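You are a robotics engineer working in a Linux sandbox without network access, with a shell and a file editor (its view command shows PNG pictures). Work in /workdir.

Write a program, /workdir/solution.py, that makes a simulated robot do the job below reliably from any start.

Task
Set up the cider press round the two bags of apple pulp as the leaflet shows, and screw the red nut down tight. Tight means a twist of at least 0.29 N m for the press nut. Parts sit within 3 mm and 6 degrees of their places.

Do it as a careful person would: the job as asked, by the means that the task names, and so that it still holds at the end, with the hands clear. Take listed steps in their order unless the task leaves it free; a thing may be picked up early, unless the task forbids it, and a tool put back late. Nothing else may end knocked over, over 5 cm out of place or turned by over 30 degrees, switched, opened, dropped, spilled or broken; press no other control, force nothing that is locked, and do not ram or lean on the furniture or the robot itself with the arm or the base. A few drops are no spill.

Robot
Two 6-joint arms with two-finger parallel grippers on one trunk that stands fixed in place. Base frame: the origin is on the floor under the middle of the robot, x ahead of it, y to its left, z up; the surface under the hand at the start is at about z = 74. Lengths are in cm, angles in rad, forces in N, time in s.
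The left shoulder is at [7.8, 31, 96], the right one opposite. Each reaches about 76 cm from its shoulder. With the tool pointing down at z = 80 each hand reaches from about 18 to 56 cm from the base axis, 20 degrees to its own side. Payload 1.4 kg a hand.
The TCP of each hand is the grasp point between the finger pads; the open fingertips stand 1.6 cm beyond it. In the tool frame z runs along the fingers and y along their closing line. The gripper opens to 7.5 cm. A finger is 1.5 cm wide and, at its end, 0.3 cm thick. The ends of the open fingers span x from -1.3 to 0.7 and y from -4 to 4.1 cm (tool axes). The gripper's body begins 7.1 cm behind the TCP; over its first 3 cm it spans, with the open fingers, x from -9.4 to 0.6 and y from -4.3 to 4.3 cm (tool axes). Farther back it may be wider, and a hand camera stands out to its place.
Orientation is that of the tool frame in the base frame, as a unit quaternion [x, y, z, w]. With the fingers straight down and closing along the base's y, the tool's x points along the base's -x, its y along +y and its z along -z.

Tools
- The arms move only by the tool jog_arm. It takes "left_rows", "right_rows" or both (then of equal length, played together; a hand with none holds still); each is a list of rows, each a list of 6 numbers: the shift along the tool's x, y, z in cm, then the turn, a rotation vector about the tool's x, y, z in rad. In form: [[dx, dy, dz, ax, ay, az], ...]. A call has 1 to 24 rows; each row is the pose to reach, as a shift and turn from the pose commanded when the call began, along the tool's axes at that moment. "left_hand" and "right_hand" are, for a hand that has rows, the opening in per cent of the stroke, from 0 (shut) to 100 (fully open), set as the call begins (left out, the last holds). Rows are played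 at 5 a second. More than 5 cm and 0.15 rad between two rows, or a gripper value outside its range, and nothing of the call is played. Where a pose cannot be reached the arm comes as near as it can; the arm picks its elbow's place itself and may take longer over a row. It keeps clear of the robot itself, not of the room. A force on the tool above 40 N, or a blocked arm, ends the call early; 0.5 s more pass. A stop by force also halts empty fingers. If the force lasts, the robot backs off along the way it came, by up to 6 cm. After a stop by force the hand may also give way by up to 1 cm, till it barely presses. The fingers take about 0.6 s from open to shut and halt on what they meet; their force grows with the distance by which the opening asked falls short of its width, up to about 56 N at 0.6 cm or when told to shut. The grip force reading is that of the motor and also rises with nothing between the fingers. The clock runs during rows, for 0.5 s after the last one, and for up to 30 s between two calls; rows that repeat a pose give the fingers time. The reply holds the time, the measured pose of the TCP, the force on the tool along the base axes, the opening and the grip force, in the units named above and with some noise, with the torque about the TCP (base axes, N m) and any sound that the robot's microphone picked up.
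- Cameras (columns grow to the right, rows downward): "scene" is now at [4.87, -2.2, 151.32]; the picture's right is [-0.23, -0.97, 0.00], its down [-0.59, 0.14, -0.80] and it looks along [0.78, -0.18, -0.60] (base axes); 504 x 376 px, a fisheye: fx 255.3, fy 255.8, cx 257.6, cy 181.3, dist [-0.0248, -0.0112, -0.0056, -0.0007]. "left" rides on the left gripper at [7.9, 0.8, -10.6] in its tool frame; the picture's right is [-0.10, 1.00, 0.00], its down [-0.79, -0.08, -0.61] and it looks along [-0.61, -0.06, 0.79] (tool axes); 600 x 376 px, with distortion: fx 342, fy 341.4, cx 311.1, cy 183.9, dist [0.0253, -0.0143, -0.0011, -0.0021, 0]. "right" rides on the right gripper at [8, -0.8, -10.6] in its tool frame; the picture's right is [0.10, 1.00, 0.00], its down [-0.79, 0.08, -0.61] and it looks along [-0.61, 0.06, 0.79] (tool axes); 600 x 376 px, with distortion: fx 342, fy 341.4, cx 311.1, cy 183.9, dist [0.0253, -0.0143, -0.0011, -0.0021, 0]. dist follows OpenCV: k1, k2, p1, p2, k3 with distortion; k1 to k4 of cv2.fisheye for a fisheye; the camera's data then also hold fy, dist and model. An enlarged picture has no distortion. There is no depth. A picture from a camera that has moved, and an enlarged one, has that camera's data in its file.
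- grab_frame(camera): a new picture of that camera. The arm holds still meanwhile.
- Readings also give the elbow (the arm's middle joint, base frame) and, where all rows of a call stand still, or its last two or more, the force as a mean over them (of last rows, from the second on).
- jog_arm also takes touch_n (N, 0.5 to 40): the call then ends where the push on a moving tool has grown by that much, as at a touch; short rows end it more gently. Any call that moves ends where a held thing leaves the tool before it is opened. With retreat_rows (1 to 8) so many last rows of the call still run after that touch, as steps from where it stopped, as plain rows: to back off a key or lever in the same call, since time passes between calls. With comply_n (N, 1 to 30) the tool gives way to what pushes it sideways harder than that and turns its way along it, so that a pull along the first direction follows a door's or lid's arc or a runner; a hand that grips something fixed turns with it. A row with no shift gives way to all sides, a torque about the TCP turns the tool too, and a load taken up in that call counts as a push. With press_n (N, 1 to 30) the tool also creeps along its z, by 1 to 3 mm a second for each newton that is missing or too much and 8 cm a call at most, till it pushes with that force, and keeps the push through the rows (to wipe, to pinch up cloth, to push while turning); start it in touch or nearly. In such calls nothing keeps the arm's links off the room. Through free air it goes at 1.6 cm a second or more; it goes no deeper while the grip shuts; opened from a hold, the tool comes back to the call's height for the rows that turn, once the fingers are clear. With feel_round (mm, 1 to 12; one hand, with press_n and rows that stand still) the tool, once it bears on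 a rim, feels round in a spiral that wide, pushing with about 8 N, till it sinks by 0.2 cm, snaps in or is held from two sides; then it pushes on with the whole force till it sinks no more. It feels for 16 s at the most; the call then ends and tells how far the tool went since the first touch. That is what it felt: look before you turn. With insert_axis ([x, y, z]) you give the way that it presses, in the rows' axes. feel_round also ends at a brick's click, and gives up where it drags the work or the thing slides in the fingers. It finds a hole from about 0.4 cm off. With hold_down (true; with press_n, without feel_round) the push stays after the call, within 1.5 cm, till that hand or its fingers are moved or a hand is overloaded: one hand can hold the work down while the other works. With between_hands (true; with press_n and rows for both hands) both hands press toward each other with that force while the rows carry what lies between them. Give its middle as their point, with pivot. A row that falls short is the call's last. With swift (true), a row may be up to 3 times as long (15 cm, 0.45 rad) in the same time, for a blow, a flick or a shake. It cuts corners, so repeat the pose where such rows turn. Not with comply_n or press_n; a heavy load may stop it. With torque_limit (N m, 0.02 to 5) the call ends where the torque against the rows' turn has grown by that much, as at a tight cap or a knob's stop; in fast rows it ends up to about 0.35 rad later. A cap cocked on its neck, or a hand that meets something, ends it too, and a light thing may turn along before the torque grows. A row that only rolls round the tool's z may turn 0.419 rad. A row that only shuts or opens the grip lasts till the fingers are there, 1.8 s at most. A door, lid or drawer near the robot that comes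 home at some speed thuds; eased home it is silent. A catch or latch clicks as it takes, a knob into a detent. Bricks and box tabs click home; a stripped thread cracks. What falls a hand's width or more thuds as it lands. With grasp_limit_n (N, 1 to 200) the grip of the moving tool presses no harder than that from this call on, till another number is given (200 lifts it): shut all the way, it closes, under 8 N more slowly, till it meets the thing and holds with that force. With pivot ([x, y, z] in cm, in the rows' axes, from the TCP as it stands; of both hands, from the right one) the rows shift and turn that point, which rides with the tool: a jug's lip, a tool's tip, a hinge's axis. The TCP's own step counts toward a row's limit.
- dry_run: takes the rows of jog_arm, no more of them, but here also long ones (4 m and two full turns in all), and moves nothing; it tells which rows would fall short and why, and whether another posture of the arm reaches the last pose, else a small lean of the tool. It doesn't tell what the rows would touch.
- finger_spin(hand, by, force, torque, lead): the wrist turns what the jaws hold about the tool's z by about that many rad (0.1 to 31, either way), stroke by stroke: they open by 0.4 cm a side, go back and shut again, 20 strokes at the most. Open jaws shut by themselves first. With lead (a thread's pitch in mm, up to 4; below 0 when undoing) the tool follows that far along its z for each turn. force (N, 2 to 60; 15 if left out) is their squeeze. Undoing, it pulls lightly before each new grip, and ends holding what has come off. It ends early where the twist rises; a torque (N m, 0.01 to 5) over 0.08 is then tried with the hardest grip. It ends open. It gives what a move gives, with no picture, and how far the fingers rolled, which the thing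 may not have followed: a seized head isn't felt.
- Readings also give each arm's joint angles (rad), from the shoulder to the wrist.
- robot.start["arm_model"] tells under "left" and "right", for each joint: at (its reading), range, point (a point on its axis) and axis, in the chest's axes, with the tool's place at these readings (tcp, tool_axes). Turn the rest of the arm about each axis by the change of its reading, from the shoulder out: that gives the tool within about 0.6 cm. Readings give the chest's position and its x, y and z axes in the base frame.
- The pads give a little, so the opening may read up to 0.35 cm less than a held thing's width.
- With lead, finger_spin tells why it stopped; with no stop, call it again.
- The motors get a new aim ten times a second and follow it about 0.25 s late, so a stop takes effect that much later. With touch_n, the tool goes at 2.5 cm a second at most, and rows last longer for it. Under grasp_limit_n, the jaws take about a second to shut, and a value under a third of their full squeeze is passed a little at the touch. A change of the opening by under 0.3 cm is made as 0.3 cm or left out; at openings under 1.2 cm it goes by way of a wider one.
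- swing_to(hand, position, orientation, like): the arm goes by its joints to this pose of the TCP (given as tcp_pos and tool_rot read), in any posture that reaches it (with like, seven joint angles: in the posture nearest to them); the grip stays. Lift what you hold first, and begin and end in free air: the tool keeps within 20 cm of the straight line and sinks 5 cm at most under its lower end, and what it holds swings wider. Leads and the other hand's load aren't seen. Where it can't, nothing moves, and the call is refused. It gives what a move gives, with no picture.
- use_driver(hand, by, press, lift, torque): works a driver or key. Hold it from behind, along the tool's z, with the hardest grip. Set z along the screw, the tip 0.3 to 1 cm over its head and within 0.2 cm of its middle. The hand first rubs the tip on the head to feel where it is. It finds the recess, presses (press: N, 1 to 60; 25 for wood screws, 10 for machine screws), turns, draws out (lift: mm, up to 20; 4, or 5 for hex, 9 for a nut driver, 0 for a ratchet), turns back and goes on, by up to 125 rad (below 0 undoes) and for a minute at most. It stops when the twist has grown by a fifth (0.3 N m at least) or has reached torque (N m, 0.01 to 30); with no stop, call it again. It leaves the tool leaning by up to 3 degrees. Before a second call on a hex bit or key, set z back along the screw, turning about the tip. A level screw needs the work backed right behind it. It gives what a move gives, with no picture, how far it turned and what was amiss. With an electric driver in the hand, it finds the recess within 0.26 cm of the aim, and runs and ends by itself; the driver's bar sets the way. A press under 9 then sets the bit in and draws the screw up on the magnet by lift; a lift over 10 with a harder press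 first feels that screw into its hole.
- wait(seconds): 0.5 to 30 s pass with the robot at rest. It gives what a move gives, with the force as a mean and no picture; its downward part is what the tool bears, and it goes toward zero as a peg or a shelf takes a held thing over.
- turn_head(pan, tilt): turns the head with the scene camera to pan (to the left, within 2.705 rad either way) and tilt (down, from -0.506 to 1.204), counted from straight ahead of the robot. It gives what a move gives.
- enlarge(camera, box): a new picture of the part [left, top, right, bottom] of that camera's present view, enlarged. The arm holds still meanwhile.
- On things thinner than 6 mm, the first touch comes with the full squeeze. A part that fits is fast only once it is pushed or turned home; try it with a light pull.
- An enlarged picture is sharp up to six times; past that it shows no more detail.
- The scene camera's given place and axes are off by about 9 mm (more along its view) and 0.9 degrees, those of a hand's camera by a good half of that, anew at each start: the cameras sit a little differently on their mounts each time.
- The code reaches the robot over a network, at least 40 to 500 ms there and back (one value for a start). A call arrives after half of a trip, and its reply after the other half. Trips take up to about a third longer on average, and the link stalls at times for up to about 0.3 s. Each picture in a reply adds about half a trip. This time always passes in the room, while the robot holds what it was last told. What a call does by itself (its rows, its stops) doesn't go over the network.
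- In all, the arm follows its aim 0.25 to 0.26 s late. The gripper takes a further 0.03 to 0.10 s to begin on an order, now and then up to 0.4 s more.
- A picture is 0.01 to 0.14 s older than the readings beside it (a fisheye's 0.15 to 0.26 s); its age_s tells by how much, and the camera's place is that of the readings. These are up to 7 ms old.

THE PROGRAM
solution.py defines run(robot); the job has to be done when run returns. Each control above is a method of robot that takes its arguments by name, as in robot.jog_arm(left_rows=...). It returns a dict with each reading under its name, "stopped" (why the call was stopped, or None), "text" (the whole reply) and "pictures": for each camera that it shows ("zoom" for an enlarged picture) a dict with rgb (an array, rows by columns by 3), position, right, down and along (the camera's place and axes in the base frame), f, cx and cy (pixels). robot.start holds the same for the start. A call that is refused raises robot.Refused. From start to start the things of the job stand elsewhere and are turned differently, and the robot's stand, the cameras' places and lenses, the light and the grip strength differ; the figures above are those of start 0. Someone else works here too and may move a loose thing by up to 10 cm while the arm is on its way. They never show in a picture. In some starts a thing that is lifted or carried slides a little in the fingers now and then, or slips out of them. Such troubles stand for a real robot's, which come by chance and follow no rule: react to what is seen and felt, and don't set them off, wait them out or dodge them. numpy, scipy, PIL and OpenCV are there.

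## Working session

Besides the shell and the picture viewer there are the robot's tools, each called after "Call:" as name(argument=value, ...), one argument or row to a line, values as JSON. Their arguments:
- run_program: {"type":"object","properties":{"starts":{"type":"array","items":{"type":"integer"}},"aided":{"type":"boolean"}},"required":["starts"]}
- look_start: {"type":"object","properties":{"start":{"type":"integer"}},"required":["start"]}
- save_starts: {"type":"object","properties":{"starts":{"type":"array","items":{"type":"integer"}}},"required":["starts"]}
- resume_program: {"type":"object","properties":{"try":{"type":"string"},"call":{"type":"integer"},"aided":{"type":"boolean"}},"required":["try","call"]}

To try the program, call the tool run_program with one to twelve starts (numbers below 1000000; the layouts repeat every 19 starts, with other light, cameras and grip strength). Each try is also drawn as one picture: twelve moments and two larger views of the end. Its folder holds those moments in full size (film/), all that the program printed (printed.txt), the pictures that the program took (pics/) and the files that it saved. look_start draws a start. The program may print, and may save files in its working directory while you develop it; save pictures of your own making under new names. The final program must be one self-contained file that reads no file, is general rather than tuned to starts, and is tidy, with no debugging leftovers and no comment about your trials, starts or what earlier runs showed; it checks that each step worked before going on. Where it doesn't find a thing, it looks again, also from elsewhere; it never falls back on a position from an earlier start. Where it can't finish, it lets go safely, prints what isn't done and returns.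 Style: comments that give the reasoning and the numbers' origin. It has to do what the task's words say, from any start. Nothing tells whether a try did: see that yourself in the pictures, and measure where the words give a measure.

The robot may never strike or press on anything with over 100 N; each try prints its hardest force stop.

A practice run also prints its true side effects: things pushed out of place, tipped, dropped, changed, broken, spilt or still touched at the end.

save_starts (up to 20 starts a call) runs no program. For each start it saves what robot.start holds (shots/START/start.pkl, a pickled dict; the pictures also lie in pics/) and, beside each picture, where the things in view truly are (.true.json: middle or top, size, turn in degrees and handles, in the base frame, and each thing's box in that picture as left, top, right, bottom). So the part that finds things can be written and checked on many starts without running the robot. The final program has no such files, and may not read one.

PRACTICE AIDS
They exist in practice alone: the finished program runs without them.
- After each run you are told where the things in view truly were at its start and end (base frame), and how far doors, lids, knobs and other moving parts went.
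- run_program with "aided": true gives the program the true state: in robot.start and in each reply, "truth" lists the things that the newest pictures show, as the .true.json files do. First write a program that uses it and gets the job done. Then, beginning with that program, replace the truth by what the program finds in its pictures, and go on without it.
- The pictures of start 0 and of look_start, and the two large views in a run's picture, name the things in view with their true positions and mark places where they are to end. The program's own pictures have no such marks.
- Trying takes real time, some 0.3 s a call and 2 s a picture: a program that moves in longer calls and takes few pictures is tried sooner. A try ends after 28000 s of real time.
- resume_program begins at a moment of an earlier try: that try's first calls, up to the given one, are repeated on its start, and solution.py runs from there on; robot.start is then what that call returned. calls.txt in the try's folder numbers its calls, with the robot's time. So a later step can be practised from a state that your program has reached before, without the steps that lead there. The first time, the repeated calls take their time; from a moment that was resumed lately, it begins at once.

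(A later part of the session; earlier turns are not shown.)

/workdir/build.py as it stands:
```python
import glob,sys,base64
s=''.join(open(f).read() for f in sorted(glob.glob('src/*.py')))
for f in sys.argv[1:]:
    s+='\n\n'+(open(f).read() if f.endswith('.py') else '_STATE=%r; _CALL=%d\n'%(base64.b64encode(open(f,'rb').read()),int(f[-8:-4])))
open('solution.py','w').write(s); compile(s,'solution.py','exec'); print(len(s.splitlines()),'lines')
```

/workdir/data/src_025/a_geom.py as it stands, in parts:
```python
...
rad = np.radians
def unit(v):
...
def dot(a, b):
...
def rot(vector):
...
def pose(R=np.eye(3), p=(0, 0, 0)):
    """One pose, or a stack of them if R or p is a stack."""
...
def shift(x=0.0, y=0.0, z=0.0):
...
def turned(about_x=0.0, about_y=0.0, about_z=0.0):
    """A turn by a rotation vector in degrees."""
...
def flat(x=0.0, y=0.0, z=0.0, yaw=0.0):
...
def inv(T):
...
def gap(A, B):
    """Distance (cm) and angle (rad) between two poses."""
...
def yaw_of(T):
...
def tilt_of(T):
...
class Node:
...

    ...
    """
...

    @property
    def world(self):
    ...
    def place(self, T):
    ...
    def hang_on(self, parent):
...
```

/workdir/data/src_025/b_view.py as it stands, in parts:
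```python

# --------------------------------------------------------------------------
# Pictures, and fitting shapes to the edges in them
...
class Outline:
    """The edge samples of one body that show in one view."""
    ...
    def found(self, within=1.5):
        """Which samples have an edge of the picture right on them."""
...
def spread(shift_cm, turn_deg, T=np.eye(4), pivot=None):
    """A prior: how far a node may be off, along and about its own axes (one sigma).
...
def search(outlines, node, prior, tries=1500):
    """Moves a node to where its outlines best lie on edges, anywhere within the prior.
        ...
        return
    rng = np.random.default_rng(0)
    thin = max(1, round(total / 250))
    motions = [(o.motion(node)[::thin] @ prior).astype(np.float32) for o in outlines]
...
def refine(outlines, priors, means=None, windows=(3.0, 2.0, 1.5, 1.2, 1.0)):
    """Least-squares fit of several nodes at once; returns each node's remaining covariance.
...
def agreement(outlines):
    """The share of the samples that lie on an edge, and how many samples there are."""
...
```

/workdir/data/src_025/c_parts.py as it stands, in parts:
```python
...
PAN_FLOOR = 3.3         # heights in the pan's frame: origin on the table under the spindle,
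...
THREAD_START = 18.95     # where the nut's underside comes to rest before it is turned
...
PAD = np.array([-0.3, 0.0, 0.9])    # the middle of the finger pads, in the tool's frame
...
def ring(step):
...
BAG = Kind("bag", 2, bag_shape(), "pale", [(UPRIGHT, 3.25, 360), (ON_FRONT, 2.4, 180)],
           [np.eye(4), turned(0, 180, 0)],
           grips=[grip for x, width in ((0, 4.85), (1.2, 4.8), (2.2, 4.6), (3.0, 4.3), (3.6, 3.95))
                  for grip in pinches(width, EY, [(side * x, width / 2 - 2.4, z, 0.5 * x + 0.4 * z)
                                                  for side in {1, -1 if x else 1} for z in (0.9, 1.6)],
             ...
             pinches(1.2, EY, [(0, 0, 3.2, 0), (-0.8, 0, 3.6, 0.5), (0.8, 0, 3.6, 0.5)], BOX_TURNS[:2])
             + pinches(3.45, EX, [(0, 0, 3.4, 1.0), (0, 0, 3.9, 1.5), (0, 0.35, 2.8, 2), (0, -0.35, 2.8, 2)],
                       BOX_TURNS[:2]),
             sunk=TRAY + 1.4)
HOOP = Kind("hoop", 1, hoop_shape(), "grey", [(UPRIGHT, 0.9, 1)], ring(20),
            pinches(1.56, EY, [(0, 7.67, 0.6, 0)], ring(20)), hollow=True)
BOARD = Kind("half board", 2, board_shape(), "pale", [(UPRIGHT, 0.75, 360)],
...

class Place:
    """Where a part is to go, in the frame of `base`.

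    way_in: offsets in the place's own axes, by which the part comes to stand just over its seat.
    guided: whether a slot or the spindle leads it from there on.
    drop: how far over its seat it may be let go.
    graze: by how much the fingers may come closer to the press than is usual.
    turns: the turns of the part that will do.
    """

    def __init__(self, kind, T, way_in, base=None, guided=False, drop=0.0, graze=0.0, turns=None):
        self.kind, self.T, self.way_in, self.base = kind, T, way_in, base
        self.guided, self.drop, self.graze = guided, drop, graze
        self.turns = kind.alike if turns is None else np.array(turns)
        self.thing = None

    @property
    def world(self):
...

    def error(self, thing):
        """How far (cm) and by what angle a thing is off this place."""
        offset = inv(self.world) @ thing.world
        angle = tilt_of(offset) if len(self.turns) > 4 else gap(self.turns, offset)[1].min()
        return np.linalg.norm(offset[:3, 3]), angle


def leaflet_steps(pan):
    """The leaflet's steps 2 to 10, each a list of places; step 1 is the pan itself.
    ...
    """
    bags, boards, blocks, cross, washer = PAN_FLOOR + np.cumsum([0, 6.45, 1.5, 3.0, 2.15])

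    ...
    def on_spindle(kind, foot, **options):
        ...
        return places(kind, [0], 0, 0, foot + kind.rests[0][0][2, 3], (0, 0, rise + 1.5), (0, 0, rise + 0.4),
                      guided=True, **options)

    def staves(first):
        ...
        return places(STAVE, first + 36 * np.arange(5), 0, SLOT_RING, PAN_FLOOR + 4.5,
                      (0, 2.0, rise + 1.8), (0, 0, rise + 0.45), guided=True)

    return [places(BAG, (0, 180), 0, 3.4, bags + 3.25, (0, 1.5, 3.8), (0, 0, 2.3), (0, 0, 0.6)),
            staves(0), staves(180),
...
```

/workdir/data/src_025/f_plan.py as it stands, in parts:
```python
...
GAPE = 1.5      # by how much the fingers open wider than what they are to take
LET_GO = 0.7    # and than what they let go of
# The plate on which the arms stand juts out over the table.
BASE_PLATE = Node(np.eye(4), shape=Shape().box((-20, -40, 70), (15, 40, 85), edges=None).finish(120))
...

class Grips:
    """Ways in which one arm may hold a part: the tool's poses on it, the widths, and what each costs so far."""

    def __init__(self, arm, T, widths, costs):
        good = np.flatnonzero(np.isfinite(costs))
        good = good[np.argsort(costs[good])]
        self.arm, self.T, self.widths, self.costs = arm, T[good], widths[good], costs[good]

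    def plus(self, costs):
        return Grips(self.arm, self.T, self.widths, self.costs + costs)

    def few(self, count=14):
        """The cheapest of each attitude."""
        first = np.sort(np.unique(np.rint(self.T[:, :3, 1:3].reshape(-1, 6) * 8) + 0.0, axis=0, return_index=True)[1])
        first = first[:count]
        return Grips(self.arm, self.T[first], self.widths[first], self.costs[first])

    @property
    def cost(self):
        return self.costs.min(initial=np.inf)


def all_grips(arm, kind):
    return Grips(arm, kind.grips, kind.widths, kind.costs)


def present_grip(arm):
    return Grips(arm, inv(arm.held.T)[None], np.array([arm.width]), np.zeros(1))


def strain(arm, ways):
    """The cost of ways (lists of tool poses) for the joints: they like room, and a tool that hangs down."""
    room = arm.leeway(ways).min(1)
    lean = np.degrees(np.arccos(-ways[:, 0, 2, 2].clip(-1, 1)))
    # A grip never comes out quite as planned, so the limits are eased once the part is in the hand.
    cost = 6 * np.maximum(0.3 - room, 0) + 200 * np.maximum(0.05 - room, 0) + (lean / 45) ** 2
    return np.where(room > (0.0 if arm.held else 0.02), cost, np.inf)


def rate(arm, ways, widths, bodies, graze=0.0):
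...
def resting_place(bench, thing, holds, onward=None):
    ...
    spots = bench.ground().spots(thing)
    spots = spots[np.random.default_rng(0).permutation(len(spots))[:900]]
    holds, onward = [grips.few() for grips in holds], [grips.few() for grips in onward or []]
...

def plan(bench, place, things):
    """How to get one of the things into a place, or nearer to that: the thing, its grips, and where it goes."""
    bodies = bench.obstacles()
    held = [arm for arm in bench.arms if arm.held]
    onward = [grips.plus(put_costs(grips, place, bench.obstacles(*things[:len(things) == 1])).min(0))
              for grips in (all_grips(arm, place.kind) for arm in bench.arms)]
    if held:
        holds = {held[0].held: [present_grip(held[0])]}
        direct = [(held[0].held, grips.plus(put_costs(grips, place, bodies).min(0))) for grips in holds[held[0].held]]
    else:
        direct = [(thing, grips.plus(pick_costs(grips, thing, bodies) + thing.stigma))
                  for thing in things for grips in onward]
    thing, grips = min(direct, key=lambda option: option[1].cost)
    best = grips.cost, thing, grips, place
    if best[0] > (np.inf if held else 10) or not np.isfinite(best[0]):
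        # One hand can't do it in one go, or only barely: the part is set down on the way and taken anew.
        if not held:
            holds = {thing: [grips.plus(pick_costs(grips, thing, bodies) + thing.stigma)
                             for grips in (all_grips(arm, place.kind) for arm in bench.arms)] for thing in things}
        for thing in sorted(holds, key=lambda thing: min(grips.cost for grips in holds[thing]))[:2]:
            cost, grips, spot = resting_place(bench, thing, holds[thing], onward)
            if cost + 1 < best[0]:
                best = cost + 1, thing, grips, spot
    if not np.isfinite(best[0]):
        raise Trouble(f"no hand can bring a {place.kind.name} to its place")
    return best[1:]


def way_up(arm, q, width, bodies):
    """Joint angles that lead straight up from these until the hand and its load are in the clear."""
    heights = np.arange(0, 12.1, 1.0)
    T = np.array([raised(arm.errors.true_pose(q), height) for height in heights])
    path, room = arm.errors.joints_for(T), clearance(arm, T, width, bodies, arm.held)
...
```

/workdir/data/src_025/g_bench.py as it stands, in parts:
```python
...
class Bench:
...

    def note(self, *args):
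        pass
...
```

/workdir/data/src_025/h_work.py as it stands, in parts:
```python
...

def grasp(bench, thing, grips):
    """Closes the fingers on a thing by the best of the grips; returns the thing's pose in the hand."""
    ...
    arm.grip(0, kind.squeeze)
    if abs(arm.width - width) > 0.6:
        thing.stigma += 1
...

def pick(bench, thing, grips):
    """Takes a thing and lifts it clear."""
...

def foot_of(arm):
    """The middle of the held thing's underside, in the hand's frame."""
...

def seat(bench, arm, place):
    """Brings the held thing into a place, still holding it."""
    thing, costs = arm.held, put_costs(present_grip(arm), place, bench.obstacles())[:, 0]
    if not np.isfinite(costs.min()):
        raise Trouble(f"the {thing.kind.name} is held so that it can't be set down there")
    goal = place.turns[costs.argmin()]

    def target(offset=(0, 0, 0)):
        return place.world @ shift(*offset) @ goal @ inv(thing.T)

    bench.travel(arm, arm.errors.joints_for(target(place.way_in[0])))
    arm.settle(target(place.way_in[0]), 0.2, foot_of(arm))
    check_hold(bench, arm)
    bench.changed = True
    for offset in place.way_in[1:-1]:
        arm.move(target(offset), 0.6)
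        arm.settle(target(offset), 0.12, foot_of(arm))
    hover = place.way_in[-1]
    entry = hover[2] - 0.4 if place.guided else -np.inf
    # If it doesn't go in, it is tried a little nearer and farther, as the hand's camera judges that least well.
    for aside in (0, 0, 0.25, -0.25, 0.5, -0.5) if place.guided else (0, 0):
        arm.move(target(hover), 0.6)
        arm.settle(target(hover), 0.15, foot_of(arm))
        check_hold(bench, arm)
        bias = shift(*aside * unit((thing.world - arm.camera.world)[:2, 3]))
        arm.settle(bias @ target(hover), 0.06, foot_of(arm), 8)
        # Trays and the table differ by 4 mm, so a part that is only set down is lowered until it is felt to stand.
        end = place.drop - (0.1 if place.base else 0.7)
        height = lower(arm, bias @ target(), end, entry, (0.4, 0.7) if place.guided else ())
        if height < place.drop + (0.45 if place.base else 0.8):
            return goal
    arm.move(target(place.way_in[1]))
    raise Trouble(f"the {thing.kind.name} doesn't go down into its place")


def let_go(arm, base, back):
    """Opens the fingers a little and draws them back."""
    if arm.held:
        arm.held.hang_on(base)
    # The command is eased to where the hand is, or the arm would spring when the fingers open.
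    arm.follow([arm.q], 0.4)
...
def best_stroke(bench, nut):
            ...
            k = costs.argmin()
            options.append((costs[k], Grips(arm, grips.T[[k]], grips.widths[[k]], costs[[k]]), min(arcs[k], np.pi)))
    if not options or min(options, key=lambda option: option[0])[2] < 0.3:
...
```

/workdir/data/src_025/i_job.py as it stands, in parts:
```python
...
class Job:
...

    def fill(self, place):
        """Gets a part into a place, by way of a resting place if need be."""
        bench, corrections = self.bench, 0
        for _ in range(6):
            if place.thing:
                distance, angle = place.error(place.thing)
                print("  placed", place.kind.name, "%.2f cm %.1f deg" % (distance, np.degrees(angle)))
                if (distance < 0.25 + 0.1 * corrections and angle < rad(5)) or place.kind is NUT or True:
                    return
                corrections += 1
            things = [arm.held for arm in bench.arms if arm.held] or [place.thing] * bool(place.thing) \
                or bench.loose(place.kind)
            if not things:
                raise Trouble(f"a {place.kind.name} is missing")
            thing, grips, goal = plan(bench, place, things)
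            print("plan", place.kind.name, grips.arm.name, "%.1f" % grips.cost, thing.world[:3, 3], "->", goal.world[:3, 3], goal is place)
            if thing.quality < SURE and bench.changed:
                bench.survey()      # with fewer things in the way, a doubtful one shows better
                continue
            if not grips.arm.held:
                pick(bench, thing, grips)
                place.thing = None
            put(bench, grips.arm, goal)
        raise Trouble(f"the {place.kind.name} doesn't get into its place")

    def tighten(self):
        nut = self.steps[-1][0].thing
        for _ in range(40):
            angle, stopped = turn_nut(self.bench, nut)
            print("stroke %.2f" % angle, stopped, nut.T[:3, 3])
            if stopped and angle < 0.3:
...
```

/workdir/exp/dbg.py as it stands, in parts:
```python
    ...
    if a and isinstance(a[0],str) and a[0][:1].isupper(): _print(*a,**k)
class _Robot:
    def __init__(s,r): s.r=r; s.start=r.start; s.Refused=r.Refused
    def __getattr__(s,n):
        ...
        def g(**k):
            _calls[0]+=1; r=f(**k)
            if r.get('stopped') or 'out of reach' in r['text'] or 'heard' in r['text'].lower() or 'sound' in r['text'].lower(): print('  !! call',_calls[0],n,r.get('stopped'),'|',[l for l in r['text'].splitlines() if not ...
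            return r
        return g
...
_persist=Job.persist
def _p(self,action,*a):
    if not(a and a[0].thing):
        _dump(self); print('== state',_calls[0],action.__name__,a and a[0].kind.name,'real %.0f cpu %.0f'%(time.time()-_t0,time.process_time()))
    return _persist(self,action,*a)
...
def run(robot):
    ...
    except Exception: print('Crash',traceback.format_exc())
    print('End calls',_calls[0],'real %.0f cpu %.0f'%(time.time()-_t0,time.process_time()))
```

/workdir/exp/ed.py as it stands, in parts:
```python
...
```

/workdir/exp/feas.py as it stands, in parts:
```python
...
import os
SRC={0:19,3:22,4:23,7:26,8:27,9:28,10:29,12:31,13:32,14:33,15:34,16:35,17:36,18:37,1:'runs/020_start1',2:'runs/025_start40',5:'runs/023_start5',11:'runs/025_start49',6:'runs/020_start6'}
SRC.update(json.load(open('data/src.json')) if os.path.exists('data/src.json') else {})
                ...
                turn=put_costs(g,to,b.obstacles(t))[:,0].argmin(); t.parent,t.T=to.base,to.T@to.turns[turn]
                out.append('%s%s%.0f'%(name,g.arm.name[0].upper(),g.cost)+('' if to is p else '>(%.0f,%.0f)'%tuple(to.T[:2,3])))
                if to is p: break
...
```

```bash
cd /workdir; sed -i "s/5:'runs\/023_start5',//" exp/feas.py; export OMP_NUM_THREADS=1 OPENBLAS_NUM_THREADS=1; timeout 500 python3 exp/feas.py 10 4 8 12 16 > /tmp/f2.txt 2>&1; cat /tmp/f1.txt /tmp/f2.txt | cut -c1-1100
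```

```text
11 pan 46 46 -11 edge 27 20 128s baL1>(33,0) baR4 baL1>(34,0) baR3 R3 L2 L1 L1 R2 L1>(32,1) R1 L1>(31,0) R1 L3 L2 :NO[put [0.9 0.3] pick [(([71.,  6.]), ([inf, inf]))]] hoR2 haR5 haR2>(32,2) haR3 blR5 blR8 drR2 waR4 nuR1
13 pan 51 45 -15 edge 31 20 62s baL4>(39,-1) baR6 baL1>(38,-0) baR4 R2 L3 R2 L2 R5 R7 R5 L4 L2 :NO[put [1.1 0.3] pick [(([75.,  2.]), ([inf, inf]))]] hoR2 haR3 haR1>(48,-50) haR3 blR5 blR5 drR1 waR4 nuR1
7 pan 47 47 -15 edge 27 20 60s baL6 baL2>(32,-6) baR3 R2 L3 R1 L2 L6 R8 L0>(36,7) R1 L4 L3 :NO[put [1.1 0.3] pick [(([66., -3.]), ([inf, inf]))]] hoR2 haR4 haR1>(44,-54) haR3 blR5 blR7 drR2 waR4 nuR1
0 pan 52 45 -10 edge 32 20 69s ba:NO[put [inf 1.9] pick [(([46., 28.]), ([0.8, inf])), (([61., 30.]), ([ 1., inf]))]] baL3>(62,1) baR6 R3 L2 L1 L1 L2 L0>(35,7) R1 L1>(35,8) R1 L5 L5 L6 hoR2 haR4 haR8 blR5 blR6 drR1 waR4 nuR1
18 pan 40 40 -13 edge 17 20 116s baL1>(27,1) baR3 baL2>(29,1) baR3 R1 L1 L1 L1 L1 R2 R3 R3 L2>(27,4) R0 L7 hoR2 haR2 haR8 blR2>(26,-46) blR4 bl:NO[put [3.9 3.9] pick [(([ 20., -32.]), ([inf, inf]))]] drR2 waR2 nuR1
10 pan 51 45 -7 edge 25 20 105s baL1>(30,5) baR4 baL2>(30,5) baR4 R3 L2 L1 L1 L1 L0>(29,2) R1 L1>(30,9) R1 L2 L3 L2 hoR3 haR9 haR1>(31,7) haL3 blR5 blR5 drR1 waR4 nuR1
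4 pan 37 37 -5 edge 19 20 99s baL4>(26,-16) baR3 baL4>(25,5) baR3 R1 L1 L1 L1 L0 R3 R6 L5 L7 :NO[put [0.3 0.3] pick [(([64., -7.]), ([inf, inf]))]] hoR2 haR2 haR1>(34,-30) haR3 blR5 blR8 drR1 waR2 nuR1
8 pan 39 39 -2 edge 18 19 103s baL1>(25,-9) baR5 baL1>(25,11) baR3 R1 L1 L1 L1 L0 R2 L2 L2 R8 :NO[put [0.3 0.3] pick []] hoR1 haR4 haR2>(33,-27) haR3 bl:NO[put [3.9 3.9] pick [(([ 24., -22.]), ([inf, inf])), (([ 24., -33.]), ([inf, inf]))]] bl:NO[put [3.9 3.9] pick [(([ 24., -33.]), ([inf, inf]))]] drR1 waR3 nuR1
12 pan 37 37 -13 edge 20 20 67s baL1>(25,1) baR4 baL2>(27,0) baR4 R1 L1 L1 L1 R2 R2 R3 R3 L1 L1 hoR2 haR2 haR9 blR4 blR5 drR1 waR2 nuR0
```

```bash
cd /workdir; export OMP_NUM_THREADS=1 OPENBLAS_NUM_THREADS=1; cat > /tmp/a.py <<'E'
import sys; sys.argv=sys.argv[:1]; __name__='x'
exec(open('exp/feas.py').read())
ims=[]
for a in (11,13,7,4):
    n,b=world(a); B=[b.pan]+b.things
    ims.append(draw(b.view,[Outline(b.view,x,B) for x in B],0.5))
    print(a,[(t.T[:2,3].round(1).tolist(),round(np.degrees(yaw_of(t.T))%180),round(t.T[2,3],1)) for t in b.things if t.kind is STAVE and t.T[0,3]>55])
    print('  ',[(t['centre'],t['yaw']%180,t['tilt']) for t in truth(a) if t['name']=='oak stave' and t['centre'][0]>55])
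    print('  fence',[(round(s.low[1]),round(s.low[0])) for s in b.fence.shape.solids[::2] if -20<s.low[1]<20])
tile(ims,2)
E
python3 /tmp/a.py; cat /tmp/f1.txt | tail -n +6 | cut -c1-700
```

```text
11 [([71.3, 6.0], 125, np.float64(78.9)), ([57.4, 11.6], 99, np.float64(78.9))]
   [([71.7, 6.1, 78.5], 124.0, 0), ([57.3, 11.7, 78.9], 91.0, 0)]
  fence [(-20, 77), (-16, 73), (-14, 73), (-10, 95), (-8, 95), (-4, 95), (-2, 95), (2, 95), (4, 95), (8, 95), (10, 95), (14, 95), (16, 95), (20, 95)]
13 [([75.3, 1.9], 58, np.float64(78.9)), ([56.8, 8.0], 91, np.float64(78.9)), ([60.4, 8.9], 68, np.float64(78.9))]
   [([76.8, 1.7, 78.5], 57.0, 0), ([57.9, 7.8, 78.9], 90.0, 0), ([61.5, 8.7, 78.9], 69.0, 0)]
  fence [(-20, 74), (-16, 74), (-14, 95), (-10, 95), (-8, 95), (-4, 95), (-2, 95), (2, 95), (4, 95), (8, 95), (10, 95), (14, 95), (16, 95), (20, 95)]
7 [([66.2, -2.6], 101, np.float64(78.9)), ([62.7, 12.8], 110, np.float64(78.9))]
   [([66.1, -2.8, 78.5], 89.0, 0), ([62.4, 12.6, 78.9], 109.0, 0)]
  fence [(-20, 95), (-16, 95), (-14, 95), (-10, 95), (-8, 95), (-4, 95), (-2, 95), (2, 95), (4, 95), (8, 95), (10, 95), (14, 95), (16, 95), (20, 95)]
4 [([55.3, 5.9], 25, np.float64(78.9)), ([64.3, -6.6], 85, np.float64(78.9))]
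   [([55.6, 6.5, 78.5], 25.0, 0)]
  fence [(-20, 63), (-16, 67), (-14, 69), (-10, 95), (-8, 95), (-4, 95), (-2, 95), (2, 95), (4, 95), (8, 95), (10, 95), (14, 95), (16, 95), (20, 95)]
```

View /workdir/pics/m.png

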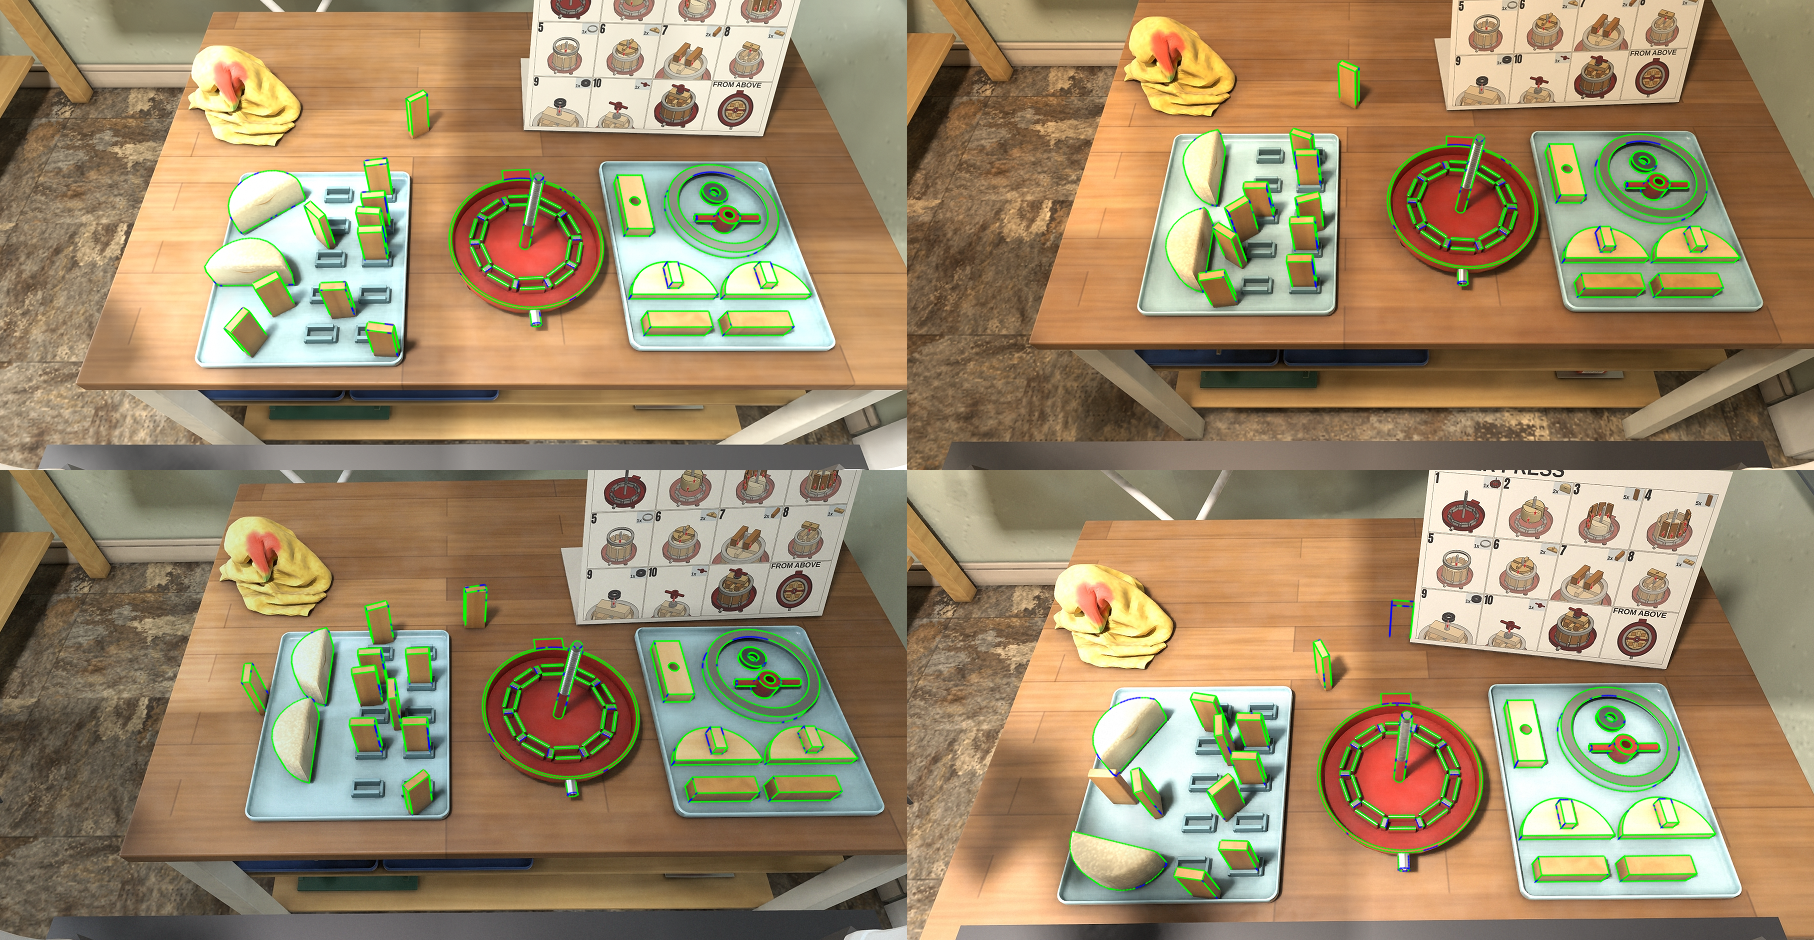

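```bash
cd /workdir; cat runs/025_*/log.txt | grep -a -B1 'placed stave' | grep -a rests | tr -d '[]' | awk '{print $2,$3,$4,$5,$6,$7}' > /tmp/s.txt; python3 -c "
import numpy as np; np.set_printoptions(precision=2,suppress=True); a=np.loadtxt('/tmp/s.txt'); print(len(a),a.mean(0),a.std(0),np.abs(a).max(0))"; grep -a -c ' w$' runs/025_*/log.txt | tr '\n' ' '; cat /tmp/f1.txt | tail -n +6 | cut -c1-700; grep -a -h 'lower ->' runs/025_*/log.txt | awk '$3>$5+0.6' | cut -c1-100 | head -20
```

```text
79 [-0.   -0.    0.    0.1  -0.01  0.03] [0.06 0.04 0.04 0.29 0.26 0.63] [0.13 0.08 0.08 0.89 0.72 1.89]
runs/025_start40/log.txt:7 runs/025_start42/log.txt:1 runs/025_start44/log.txt:8 runs/025_start46/log.txt:5 runs/025_start47/log.txt:14 runs/025_start49/log.txt:2 runs/025_start54/log.txt:0 runs/025_start55/log.txt:8    lower -> 0.00 (end -0.70 entry -inf) [-0.05  0.05 -0.01 -0.97 -0.15 -0.19] [0.5 0.6 1.9]
   lower -> 0.22 (end -0.70 entry -inf) [-0.1   0.01 -0.22  0.06  0.69 -0.25] [-1.7  0.6  4.3]
   lower -> 1.65 (end -0.10 entry 1.57) [-0.44  0.63 -1.65  1.64  0.91 -0.03] [ 2.9 -4.6  1.6]
   lower -> 1.56 (end -0.10 entry 1.57) [-0.44  0.57 -1.56  1.6   0.81  0.01] [-2.2  4.9 -0.3]
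   lower -> 1.27 (end -0.10 entry 1.57) [ 0.07 -0.18 -1.27 -0.64 -0.25  0.22] [-2.6  4.7  3.7]
   lower -> 2.46 (end 0.20 entry -inf) [-0.05 -0.01 -2.46 -0.66 -0.43  0.79] [ 2.3  1.4 17.2]
   lower -> 2.46 (end 0.20 entry -inf) [-0.05  0.01 -2.46 -0.12 -0.26 -0.2 ] [ 0.3  0.7 15.4]
   lower -> 1.44 (end 0.20 entry -inf) [-0.19 -0.18 -1.43 -1.96  1.14 -0.39] [-4.  -0.1 16.7]
   lower -> 1.64 (end 0.20 entry -inf) [-0.07  0.11 -1.64 -0.02  1.02  0.02] [-0.3 -1.7 11. ]
   lower -> 0.08 (end -0.70 entry -inf) [ 0.05  0.01 -0.08 -0.02 -0.36  0.09] [ 1.1 -1.   0.5]
   lower -> 0.03 (end -0.70 entry -inf) [ 0.01 -0.   -0.03  0.12  0.29  0.17] [-0.9  1.9  2.4]
   lower -> -0.01 (end -0.70 entry -inf) [ 0.02  0.05  0.01  0.04 -0.05 -0.01] [-1.1  1.   5.9]
   lower -> 0.01 (end -0.70 entry -inf) [-0.1   0.05 -0.01  0.06  0.19 -0.02] [-1.4  0.9  4.6]
   lower -> -0.06 (end -0.70 entry -inf) [-0.02  0.05  0.06 -0.17 -0.11  0.01] [0.7 0.  2.8]
   lower -> 0.13 (end -0.70 entry -inf) [ 0.    0.01 -0.13 -0.04  0.16  0.01] [-1.4  0.   8.4]
   lower -> 1.58 (end -0.10 entry 1.57) [-0.59  0.52 -1.58  0.64  1.14  0.25] [-0.4 -1.5  2. ]
   lower -> 1.55 (end -0.10 entry 1.57) [-0.55  0.44 -1.55  1.13  1.5   0.33] [-0.4 -1.3  2.5]
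   lower -> 1.55 (end -0.10 entry 1.57) [-0.3   0.24 -1.55  0.54  1.13  0.08] [-1.  -0.4  4.2]
   lower -> 0.18 (end -0.70 entry -inf) [ 0.05  0.   -0.18  0.09 -0.1   0.01] [-2.4  0.9  4.2]
   lower -> -0.05 (end -0.70 entry -inf) [-0.07 -0.06  0.05  0.16  0.02 -0.13] [-0.1 -0.2  4.1]
```

```bash
cd /workdir; cat > /tmp/e.py <<'E'
exec(open('exp/ed.py').read())
cut('c','class Place:','    @property','''class Place:
    """Where a part is to go, in the frame of `base`.

    way_in: offsets in the place's own axes, by which the part comes to stand just over its seat.
    led: whether a slot or the spindle leads it from there on.
    drop: how far over its seat it is let go. Pressed down, the soft arm would slide it aside.
    graze: by how much the fingers may come closer to the press than is usual.
    turns: the turns of the part that will do.
    """

    def __init__(self, kind, T, way_in, base=None, led=False, drop=0.0, graze=0.0, turns=None):
        self.kind, self.T, self.way_in, self.base = kind, T, way_in, base
        self.led, self.drop, self.graze = led, drop, graze
        self.turns = kind.alike if turns is None else np.array(turns)
        self.thing = None

''')
cut('c','    def error(self','def leaflet','''    def error(self, thing):
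        """How far (cm) and by what angle a thing is off this place; its height is known to 1 mm only."""
        offset = inv(self.world) @ thing.world
        angle = tilt_of(offset) if len(self.turns) > 4 else gap(self.turns, offset)[1].min()
        return np.linalg.norm(np.r_[offset[:2, 3], max(abs(offset[2, 3]) - 0.1, 0)]), angle


''')
sub('c','np.cumsum([0, 6.45, 1.5, 3.0, 2.15])','np.cumsum([0.03, 6.51, 1.53, 3.06, 2.22])')
sub('c','guided=True, **options','led=True, **options')
sub('c','(0, 0, rise + 0.45), guided=True','(0, 0, rise + 0.45), led=True')
cut('c','    return [places(BAG',None,'''    return [places(BAG, (0, 180), 0, 3.4, bags + 3.25, (0, 1.5, 3.8), (0, 0, 2.2), drop=0.22),
            staves(0), staves(180),
            # The inner finger would land on a stave and tip it, so the hoop is let go as its skirt gets round them.
            places(HOOP, [0], 0, 0, PAN_FLOOR + 8.45, (0, 0, 10.8), (0, 0, 2.1), drop=1.1),
            # Behind the spindle, a board can only be reached with the spindle between the fingers.
            places(BOARD, (0, 180), 0, 3.54, boards + 0.75, (0, 1.5, 4.6), (0, 0, 3.3), drop=0.25, graze=0.3),
            places(BLOCK, (0, 180), 2.8, 0, blocks + 1.5, (0.7, 0, 3.4), (0, 0, 2.0), drop=0.22, graze=0.2),
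            on_spindle(CROSS, cross, drop=0.25), on_spindle(WASHER, washer, drop=0.25),
            on_spindle(NUT, THREAD_START, turns=ring(20))]
''')
sub('c','[(0, 7.67, 0.6, 0)]','[(0, 7.67, 0.9, 0)]')
sub('c','''(0, 0, 3.9, 1.5), (0, 0.35, 2.8, 2), (0, -0.35, 2.8, 2)],''','''(0, 0, 3.9, 1.5), (0, 0.35, 2.8, 2), (0, -0.35, 2.8, 2),
                                  (0, 0.55, 4.0, 2.5), (0, -0.55, 4.0, 2.5)],''')

cut('f','class Grips:','def present_grip','''class Grips:
    """Ways in which one arm may hold a part: the tool's poses on it, the widths, and what each costs so far.

    skew: by how many degrees the fingers close askew on it.
    """

    def __init__(self, arm, T, widths, costs, skew=0):
        good = np.flatnonzero(np.isfinite(costs))
        good = good[np.argsort(costs[good])]
        self.arm, self.T, self.widths, self.costs, self.skew = arm, T[good], widths[good], costs[good], skew

    def plus(self, costs):
        return Grips(self.arm, self.T, self.widths, self.costs + costs, self.skew)

    def only(self, index):
        return Grips(self.arm, self.T[index], self.widths[index], self.costs[index], self.skew)

    def few(self, count=14):
        """The cheapest of each attitude."""
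        attitudes = np.rint(self.T[:, :3, 1:3].reshape(-1, 6) * 8) + 0.0
        return self.only(np.sort(np.unique(attitudes, axis=0, return_index=True)[1])[:count])

    @property
    def cost(self):
        return self.costs.min(initial=np.inf)


def all_grips(arm, kind, skew=0):
    """Fingers that close askew turn the part, or hold it by two edges; that serves where nothing else reaches."""
    if not skew:
        return Grips(arm, kind.grips, kind.widths, kind.costs)
    pads = kind.grips @ shift(*PAD)
    turns = rot(rad(skew) * np.r_[np.eye(3), -np.eye(3)])[:, None]
    T = pose(turns @ pads[:, :3, :3], pads[:, :3, 3]) @ shift(*-PAD)
    costs = np.where(dot(T[..., :3, 1], pads[:, :3, 1]) < 0.999, kind.costs, np.inf)
    return Grips(arm, T.reshape(-1, 4, 4), np.tile(kind.widths + SKEW_GAPE * skew, 6), costs.ravel(), skew)


''')
sub('f','''LET_GO = 0.7    # and than what they let go of
''','''LET_GO = 0.7    # and than what they let go of, at the least
SKEW_GAPE = 0.03    # and wider for each degree that they stand askew
RANDOM = np.random.default_rng(0)   # one stream for all plans, so that a second try goes another way
''')
sub('f',"np.random.default_rng(0).permutation(len(spots))","RANDOM.permutation(len(spots))")
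sub('f',"    rng = np.random.default_rng(0)\n","")
sub('f',"rng.","RANDOM.",0)
cut('f','def plan(','def way_up','''def plan(bench, place, things):
    """How to get one of the things into a place, or nearer to that: the thing, its grips, and where it goes."""
    bodies = bench.obstacles()
    held = [arm for arm in bench.arms if arm.held]
    onward = [grips.plus(put_costs(grips, place, bench.obstacles(*things[:len(things) == 1])).min(0))
              for grips in (all_grips(arm, place.kind) for arm in bench.arms)]
    if held:
        grips = present_grip(held[0])
        direct = [(held[0].held, grips.plus(put_costs(grips, place, bodies).min(0)))]
    else:
        direct = [(thing, grips.plus(pick_costs(grips, thing, bodies) + thing.stigma))
                  for thing in things for grips in onward]
    thing, grips = min(direct, key=lambda option: option[1].cost)
    best = grips.cost, thing, grips, place
    # If one hand can't do it in one go, or only barely, the part is set down on the way and taken anew.
    for skew in (0,) if held else (0, 15, 30, 45):
        if best[0] < (np.inf if held or skew else 10):
            break
        holds = {thing: [present_grip(held[0])] if held else
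                 [grips.plus(pick_costs(grips, thing, bodies) + thing.stigma)
                  for grips in (all_grips(arm, place.kind, skew) for arm in bench.arms)] for thing in things}
        for thing in sorted(holds, key=lambda thing: min(grips.cost for grips in holds[thing]))[:2]:
            if any(len(grips.T) for grips in holds[thing]):
                cost, grips, spot = resting_place(bench, thing, holds[thing], onward)
                if cost + 1 < best[0]:
                    best = cost + 1, thing, grips, spot
    if not np.isfinite(best[0]):
        raise Trouble(f"no hand can bring a {place.kind.name} to its place")
    return best[1:]


''')

sub('h','    if abs(arm.width - width) > 0.6:','    if not -0.6 - SKEW_GAPE * grips.skew < arm.width - width < 0.6:')
cut('h','def pick(','def foot_of','''def pick(bench, thing, grips, lift=3.0):
    """Takes a thing and lifts it."""
    arm = grips.arm
    thing.T = grasp(bench, thing, grips)
    thing.parent, thing.doubt, arm.held = arm.hand, None, thing
    arm.move(raised(arm.hand.T, lift), 0.6)


def check_hold(bench, arm, askew=False):
    """Looks how the held thing lies in the fingers, and where the hand is."""
    thing = arm.held
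    loose = 3 if thing.kind in (BAG, HOOP) else 1
    usual = spread((0.15, 0.04 * loose, 0.15), (0.5 * loose, 1.2 * loose, 0.5 * loose), thing.T, PAD)
    views = bench.grab(arm, thing)
    share, rest = (0, 0) if askew else bench.look(
        arm, views, thing, usual if thing.doubt is None else np.c_[thing.doubt, 0.4 * usual])
    if share < 0.6:
        # It has turned or slid between the pads, by however much.
        turns = [np.zeros(3)] + [angle * axis for axis in np.eye(3) for angle in (-44, -33, -22, -11, 11, 22, 33, 44)]
        guesses = [shift(*PAD) @ turned(*turn) @ shift(*-PAD) @ thing.T for turn in turns]
        bench.choose(arm, views, thing, guesses, lambda T: spread((0.5, 0.15, 0.6), 4, T, PAD))
        share, rest = bench.look(arm, views, thing, spread(0.15, 2, thing.T, PAD))
    if share < 0.6:
        raise Trouble(f"the {thing.kind.name} isn't in the fingers as it was")
    if rest < 0.55:
        raise Trouble("the things round the hand aren't where they were seen")


''')
cut('h','def seat(','# ------','''def seat(bench, arm, place):
    """Brings the held thing into a place, still holding it; returns the turn in which it will lie."""
    thing, costs = arm.held, put_costs(present_grip(arm), place, bench.obstacles())[:, 0]
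    if not np.isfinite(costs.min()):
        raise Trouble(f"the {thing.kind.name} is held so that it can't be set down there")
    nearly = place.error(thing)[0] < NEARLY and not place.led
    goal = place.turns[gap(place.world @ place.turns, thing.world)[1].argmin() if nearly else costs.argmin()]

    def target(offset=(0, 0, 0)):
        return place.world @ shift(*offset) @ goal @ inv(thing.T)

    def aim_at(offset, speed, aside=0.0):
        arm.move(target(offset), speed)
        arm.settle(target(offset), 0.15, foot_of(arm))
        check_hold(bench, arm)
        bias = shift(*aside * unit((thing.world - arm.camera.world)[:2, 3]))
        arm.settle(bias @ target(offset), 0.05, foot_of(arm), 8)
        return bias

    if not nearly:
        first, hover = place.way_in
        bench.travel(arm, arm.errors.joints_for(target(first)))
        arm.settle(target(first), 0.2, foot_of(arm))
        check_hold(bench, arm)
        bench.changed = True
        # Trays and the table differ by 4 mm, so a part that is only set down is lowered until it is felt to stand.
        end = -0.7 if place.base is None else place.drop + (-0.1 if place.led else 0.25)
        entry, wiggles = (hover[2] - 0.4, (0.4, 0.7)) if place.led else (-np.inf, ())
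        # If it doesn't go in, it is tried a little nearer and farther, as the hand's camera judges that least well.
        for aside in (0, 0, 0.25, -0.25, 0.5, -0.5) if place.led else (0, 0.12, -0.12, 0.25):
            height = lower(arm, aim_at(hover, 0.6, aside) @ target(), end, entry, wiggles)
            if height < place.drop + (0.45 if place.base else 0.8):
                break
        else:
            arm.move(target(hover))
            raise Trouble(f"the {thing.kind.name} doesn't go down into its place")
    if place.base and not place.led:
        aim_at((0, 0, place.drop), 0.4)
    return goal


def let_go(bench, arm, base, back):
    """Opens the fingers, as far as leaves them the most room on both sides, and draws them back."""
    if arm.held:
        arm.held.hang_on(base)
    # The command is eased to where the hand is, or the arm would spring when the fingers open.
    arm.follow([arm.q], 0.4)
    arm.held = None
    way = np.array([backed_off(arm.hand.T, distance) for distance in (0, 0.75, 1.5, back)])
    openings = np.minimum(arm.width + LET_GO + np.arange(0.1, 1.5, 0.3), STROKE)
    arm.grip(max(openings, key=lambda opening: clearance(arm, way, opening, bench.obstacles()).min().round(2)))
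    arm.move(way[2], 0.4)
    arm.move(way[3])


def put(bench, arm, place):
    """Sets the held thing into a place, lets go, and looks where it has come to rest."""
    thing = arm.held
    goal = seat(bench, arm, place)
    let_go(bench, arm, place.base, stand_off(thing.kind))
    thing.T, thing.doubt, place.thing = place.T @ goal, spread(0.15, 1.5), thing
    views = bench.grab(arm, thing)
    for prior in (spread((0.2, 0.2, 0.15), (1, 1, 2), thing.world), spread(0.7, 7)):
        if bench.look(arm, views, thing, prior)[0] > 0.6:
            return
    raise Trouble(f"the {thing.kind.name} didn't stay where it was put")


''')
sub('h','def grasp(','''NEARLY = 1.0    # a part that is no farther than this from its place is shifted there without being taken out


def grasp(''')
sub('h','let_go(arm,','let_go(bench, arm,',0)
sub('h',"Grips(arm, grips.T[[k]], grips.widths[[k]], costs[[k]])","grips.only([k])")
sub('g','    def note(self','''    def choose(self, arm, views, thing, guesses, prior):
        """Fits a thing from each of several guesses, and leaves it where most of its outline is found."""
        bodies, fits = [self.pan] + self.things + arm.parts, []
        for thing.T in guesses:
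            for scale in (1, 0.3):
                outlines = [Outline(view, thing, bodies + arm.bulk() * (view.camera is self.eye)) for view in views]
                search(outlines, thing, scale * prior(thing.T), 300)
            refine(outlines, {thing: prior(thing.T)})
            share, count = agreement(outlines)
            fits.append(((share - 0.5) * np.sqrt(count), thing.T))
        thing.T = max(fits, key=lambda fit: fit[0])[1]

    def note(self''')

cut('i','    def fill(','    def tighten','''    def fill(self, place):
        """Gets a part into a place, by way of a resting place if need be, and puts it right if it sits off."""
        bench = self.bench
        for _ in range(10):
            if place.thing:
                distance, angle = place.error(place.thing)
                print("  placed", place.kind.name, "%.2f cm %.1f deg" % (distance, np.degrees(angle)))
                if (distance < place.leeway and angle < rad(4.5)) or place.kind is NUT:
                    return
                place.leeway += 0.04
            things = [arm.held for arm in bench.arms if arm.held] or [place.thing] * bool(place.thing) \\
                or bench.loose(place.kind)
            if not things:
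                raise Trouble(f"a {place.kind.name} is missing")
            thing, grips, goal = plan(bench, place, things)
            print("plan", place.kind.name, grips.arm.name, "%.1f" % grips.cost, grips.skew, thing.world[:3, 3], "->", goal.world[:3, 3], goal is place)
            if thing.quality < SURE and bench.changed:
                bench.survey()      # with fewer things in the way, a doubtful one shows better
                continue
            if not grips.arm.held:
                nearly = goal is place and not place.led and place.error(thing)[0] < NEARLY - 0.3
                pick(bench, thing, grips, place.drop if nearly else 3.0)
                place.thing = None
                if grips.skew:
                    check_hold(bench, grips.arm, askew=True)
                    continue
            put(bench, grips.arm, goal)
        raise Trouble(f"the {place.kind.name} doesn't get into its place")

''')
sub('c',"        self.thing = None\n","        self.thing = None\n        self.leeway = 0.3 if led or kind is HOOP else 0.18     # what is led can't be off by more than its play\n")
E
python3 /tmp/e.py; python3 - <<'E'
s=open('/workdir/exp/dbg.py').read()
s=s.replace("""            if r.get('stopped') or 'out of reach' in r['text'] or 'heard' in r['text'].lower() or 'sound' in r['text'].lower(): print('  !! call',_calls[0],n,r.get('stopped'),'|',[l for l in r['text'].splitlines() if not l.startswith(('left_','right_','chest','clock','head')) and 'joints allow' not in l])
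""","""            odd=[l for l in r['text'].splitlines() if not l.startswith(('left_','right_','chest','clock','head')) and 'joints allow' not in l]
            key=''.join(c for c in ' '.join(odd) if c.isalpha())
            if r.get('stopped') or 'out of reach' in r['text'] or key not in _said: print('  !! call',_calls[0],n,str(odd)[:300]); _said.add(key)
            if r.get('truth'): _truth(r['truth'])
""")
s=s.replace("class _Robot:","""_said=set(); _true={}; _job=[None]; _tl=open('truth.txt','w')
def _truth(things):
    import json; _tl.write(json.dumps([_calls[0],things])+'\\n'); _tl.flush()
    pan=[t for t in things if t['name']=='press pan']
    if not pan or not _job[0]: return
    P=inv(flat(*pan[0]['centre'][:2],74,rad(pan[0]['yaw'])))
    for i,step in enumerate(_job[0].steps):
        for j,p in enumerate(step):
            for t in things:
                if p.thing and p.kind.name.split()[-1] in t['name'] or (p.thing and p.kind is CROSS and 'pan' not in t['name'] and t['size'][0]>10):
                    d=(inv(p.T)@P@np.r_[t['centre'],1])[:3]-[0,0,0.9*(p.kind is BOARD)]
                    if np.linalg.norm(d[:2])<1.5 and abs(d[2])<1.2: _true[i,j,p.kind.name]=(d,t['tilt'],(t['yaw']-pan[0]['yaw']-np.degrees(yaw_of(p.T))+90)%180-90)
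class _Robot:""")
s=s.replace("def _p(self,action,*a):\n","def _p(self,action,*a):\n    _job[0]=self\n")
s=s.replace("    print('End calls'","""    if _true:
        try:
            robot.grab_frame(camera='scene'); b=_job[0].bench; b.survey()
        except Exception as e: print('Late',e)
        for k,v in _true.items(): print('true',k,*v)
        print('Off:',' '.join('%s%.2f'%(k[2][:2],np.linalg.norm(v[0][:2]))+('/%d,%d'%(v[1],v[2]) if (v[1]>3 or abs(v[2])>3 and k[2] not in 'hoop washer nut') else '') for k,v in _true.items() if k[2]!='stave' or np.linalg.norm(v[0])>0.2))
    print('End calls'""")
open('/workdir/exp/dbg.py','w').write(s)
E
cd /workdir; python3 build.py exp/dbg.py; export OMP_NUM_THREADS=1 OPENBLAS_NUM_THREADS=1;  sed -i "s/g.cost)+(''/g.cost)+'s%d'%g.skew*(g.skew>0)+(''/" exp/feas.py; (timeout 570 python3 exp/feas.py 11 7 14 > /tmp/f1.txt 2>&1 &) ; timeout 570 python3 exp/feas.py 18 13 15 > /tmp/f2.txt 2>&1; sleep 5; cat /tmp/f1.txt /tmp/f2.txt | cut -c1-600
```

```text
2369 lines
11 pan 46 46 -11 edge 27 20 124s baL1>(33,0) baR4 baL1>(34,1) baR3 R3 L2 L1 L1 R2 L1>(30,-2) R1 L1>(33,2) R1 L3 L2 L4s15>(33,4) R1 hoR1 haR6 haR1>(34,1) haR3 blR4 blR5 drR2 waR3 nuR1
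7 pan 47 47 -15 edge 27 20 59s baL6 baL2>(32,-6) baR3 R2 L3 R1 L2 L5 R5 L0>(31,0) R1 L4 L3 L6s15>(37,7) R1 hoR1 haR4 haR1>(44,-54) haR3 blR4 blR5 drR2 waR3 nuR1
18 pan 40 40 -13 edge 17 20 98s baL1>(27,1) baR3 baL2>(29,1) baR3 R1 L1 L1 L1 L1 R2 R3 R3 L2>(32,4) R0 L7 hoR1 haR2 haR8 blR2>(28,-47) blR4 bl:NO[put [3.4 3.6] pick [(([ 20., -32.]), ([inf, inf]))]] drR2 waR1 nuR1
13 pan 51 45 -15 edge 31 20 65s baL1>(38,-0) baR4 baL3>(39,-0) baR4 R2 L3 R2 L2 L5 R4 R7 L4 R6 L12s30>(39,8) R1 hoR1 haR3 haR1>(50,-50) haR3 blR4 blR4 drR1 waR4 nuR1
15 pan 42 42 -8 edge 19 20 72s baL1>(26,2) baR4 baL2>(27,0) baR3 R1 R2 L2 L1 L1 R4 L2 L1 L1 L5 hoR1 haR3 haR3>(29,-20) haL3 blR6 blR11 drR1 waR2 nuR1
```

```bash
cd /workdir; export OMP_NUM_THREADS=1 OPENBLAS_NUM_THREADS=1; cat /tmp/f1.txt | tail -n +3 | cut -c1-600; cat > /tmp/a.py <<'E'
import sys; sys.argv=sys.argv[:1]; __name__='x'
exec(open('exp/feas.py').read())
n,b=world(18); B=b.obstacles()
print([(t['name'],t['centre'],t['yaw']) for t in truth(18) if 'block' in t['name'] or 'pan' in t['name']])
for t in b.loose(BLOCK):
    print(t.T[:3,3],np.degrees(yaw_of(t.T)))
    for skew in (0,15,30,45):
        for a in b.arms:
            g=all_grips(a,BLOCK,skew); T=t.world@g.T; T=T[T[:,2,2]<-0.25]; l=a.leeway(T); ok=l>0.02
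            print(skew,a.name,len(T),ok.sum(),l.max().round(2),g.plus(pick_costs(g,t,B)).cost, ok.any() and clearance(a,T[ok],2.4+1.5+SKEW_GAPE*skew,B).max())
n,b=world(14,True); B=[b.pan]+b.things
print(len(b.things),[(t.kind.name,t.T[:3,3].round(),round(t.quality,2)) for t in b.things if t.quality<SURE])
ims=[draw(b.view,[Outline(b.view,x,B) for x in B],0.55)]
n,b=world(0); B=[b.pan]+b.things;ims+=[draw(b.view,[Outline(b.view,x,B) for x in B],0.55)]
tile(ims,2)
E
python3 /tmp/a.py
```

```text
14 pan 39 39 1 edge 18 20 115s baL3>(25,-6) baR6 ba:NO[put [2.9 3.3] pick [(([67., -1.]), ([inf, inf]))]] L1 L1 L1 L1 L0 R2 L1 L1 L1 L1 hoR1 haR6 haL4>(59,28) haL3 blR5>(31,-35) blR4 blR2s15>(31,-20) blR5 drR1 waR2 nuR1
[('press pan', [32.2, -8.6, 83.8], -88.0), ('press block', [19.5, -31.0, 75.9], 0.0)]
[ 20.055 -31.517  75.9  ] 0.1455019736161231
0 left 624 0 -0.28 inf False
0 right 624 0 -0.26 inf False
15 left 2556 0 -0.14 inf False
15 right 2556 3 0.04 inf -3.25187714291757
30 left 2730 0 0.01 inf False
30 right 2730 14 0.12 inf -2.569342669086558
45 left 2580 0 0.02 inf False
45 right 2580 23 0.12 inf -1.4694296798537665
[ 20.1   -42.558  75.9  ] 0.32797810957604384
0 left 624 0 -0.28 inf False
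0 right 624 36 0.12 2.250444392005547 0.6978000000000008
15 left 2556 0 -0.16 inf False
15 right 2556 145 0.17 2.122484650390586 0.7535643701921182
30 left 2730 0 -0.09 inf False
30 right 2730 187 0.22 2.7164868831818967 0.5710117980424863
45 left 2580 0 -0.32 inf False
45 right 2580 243 0.27 6.637346253387065 0.038372294259748696
20 []
```

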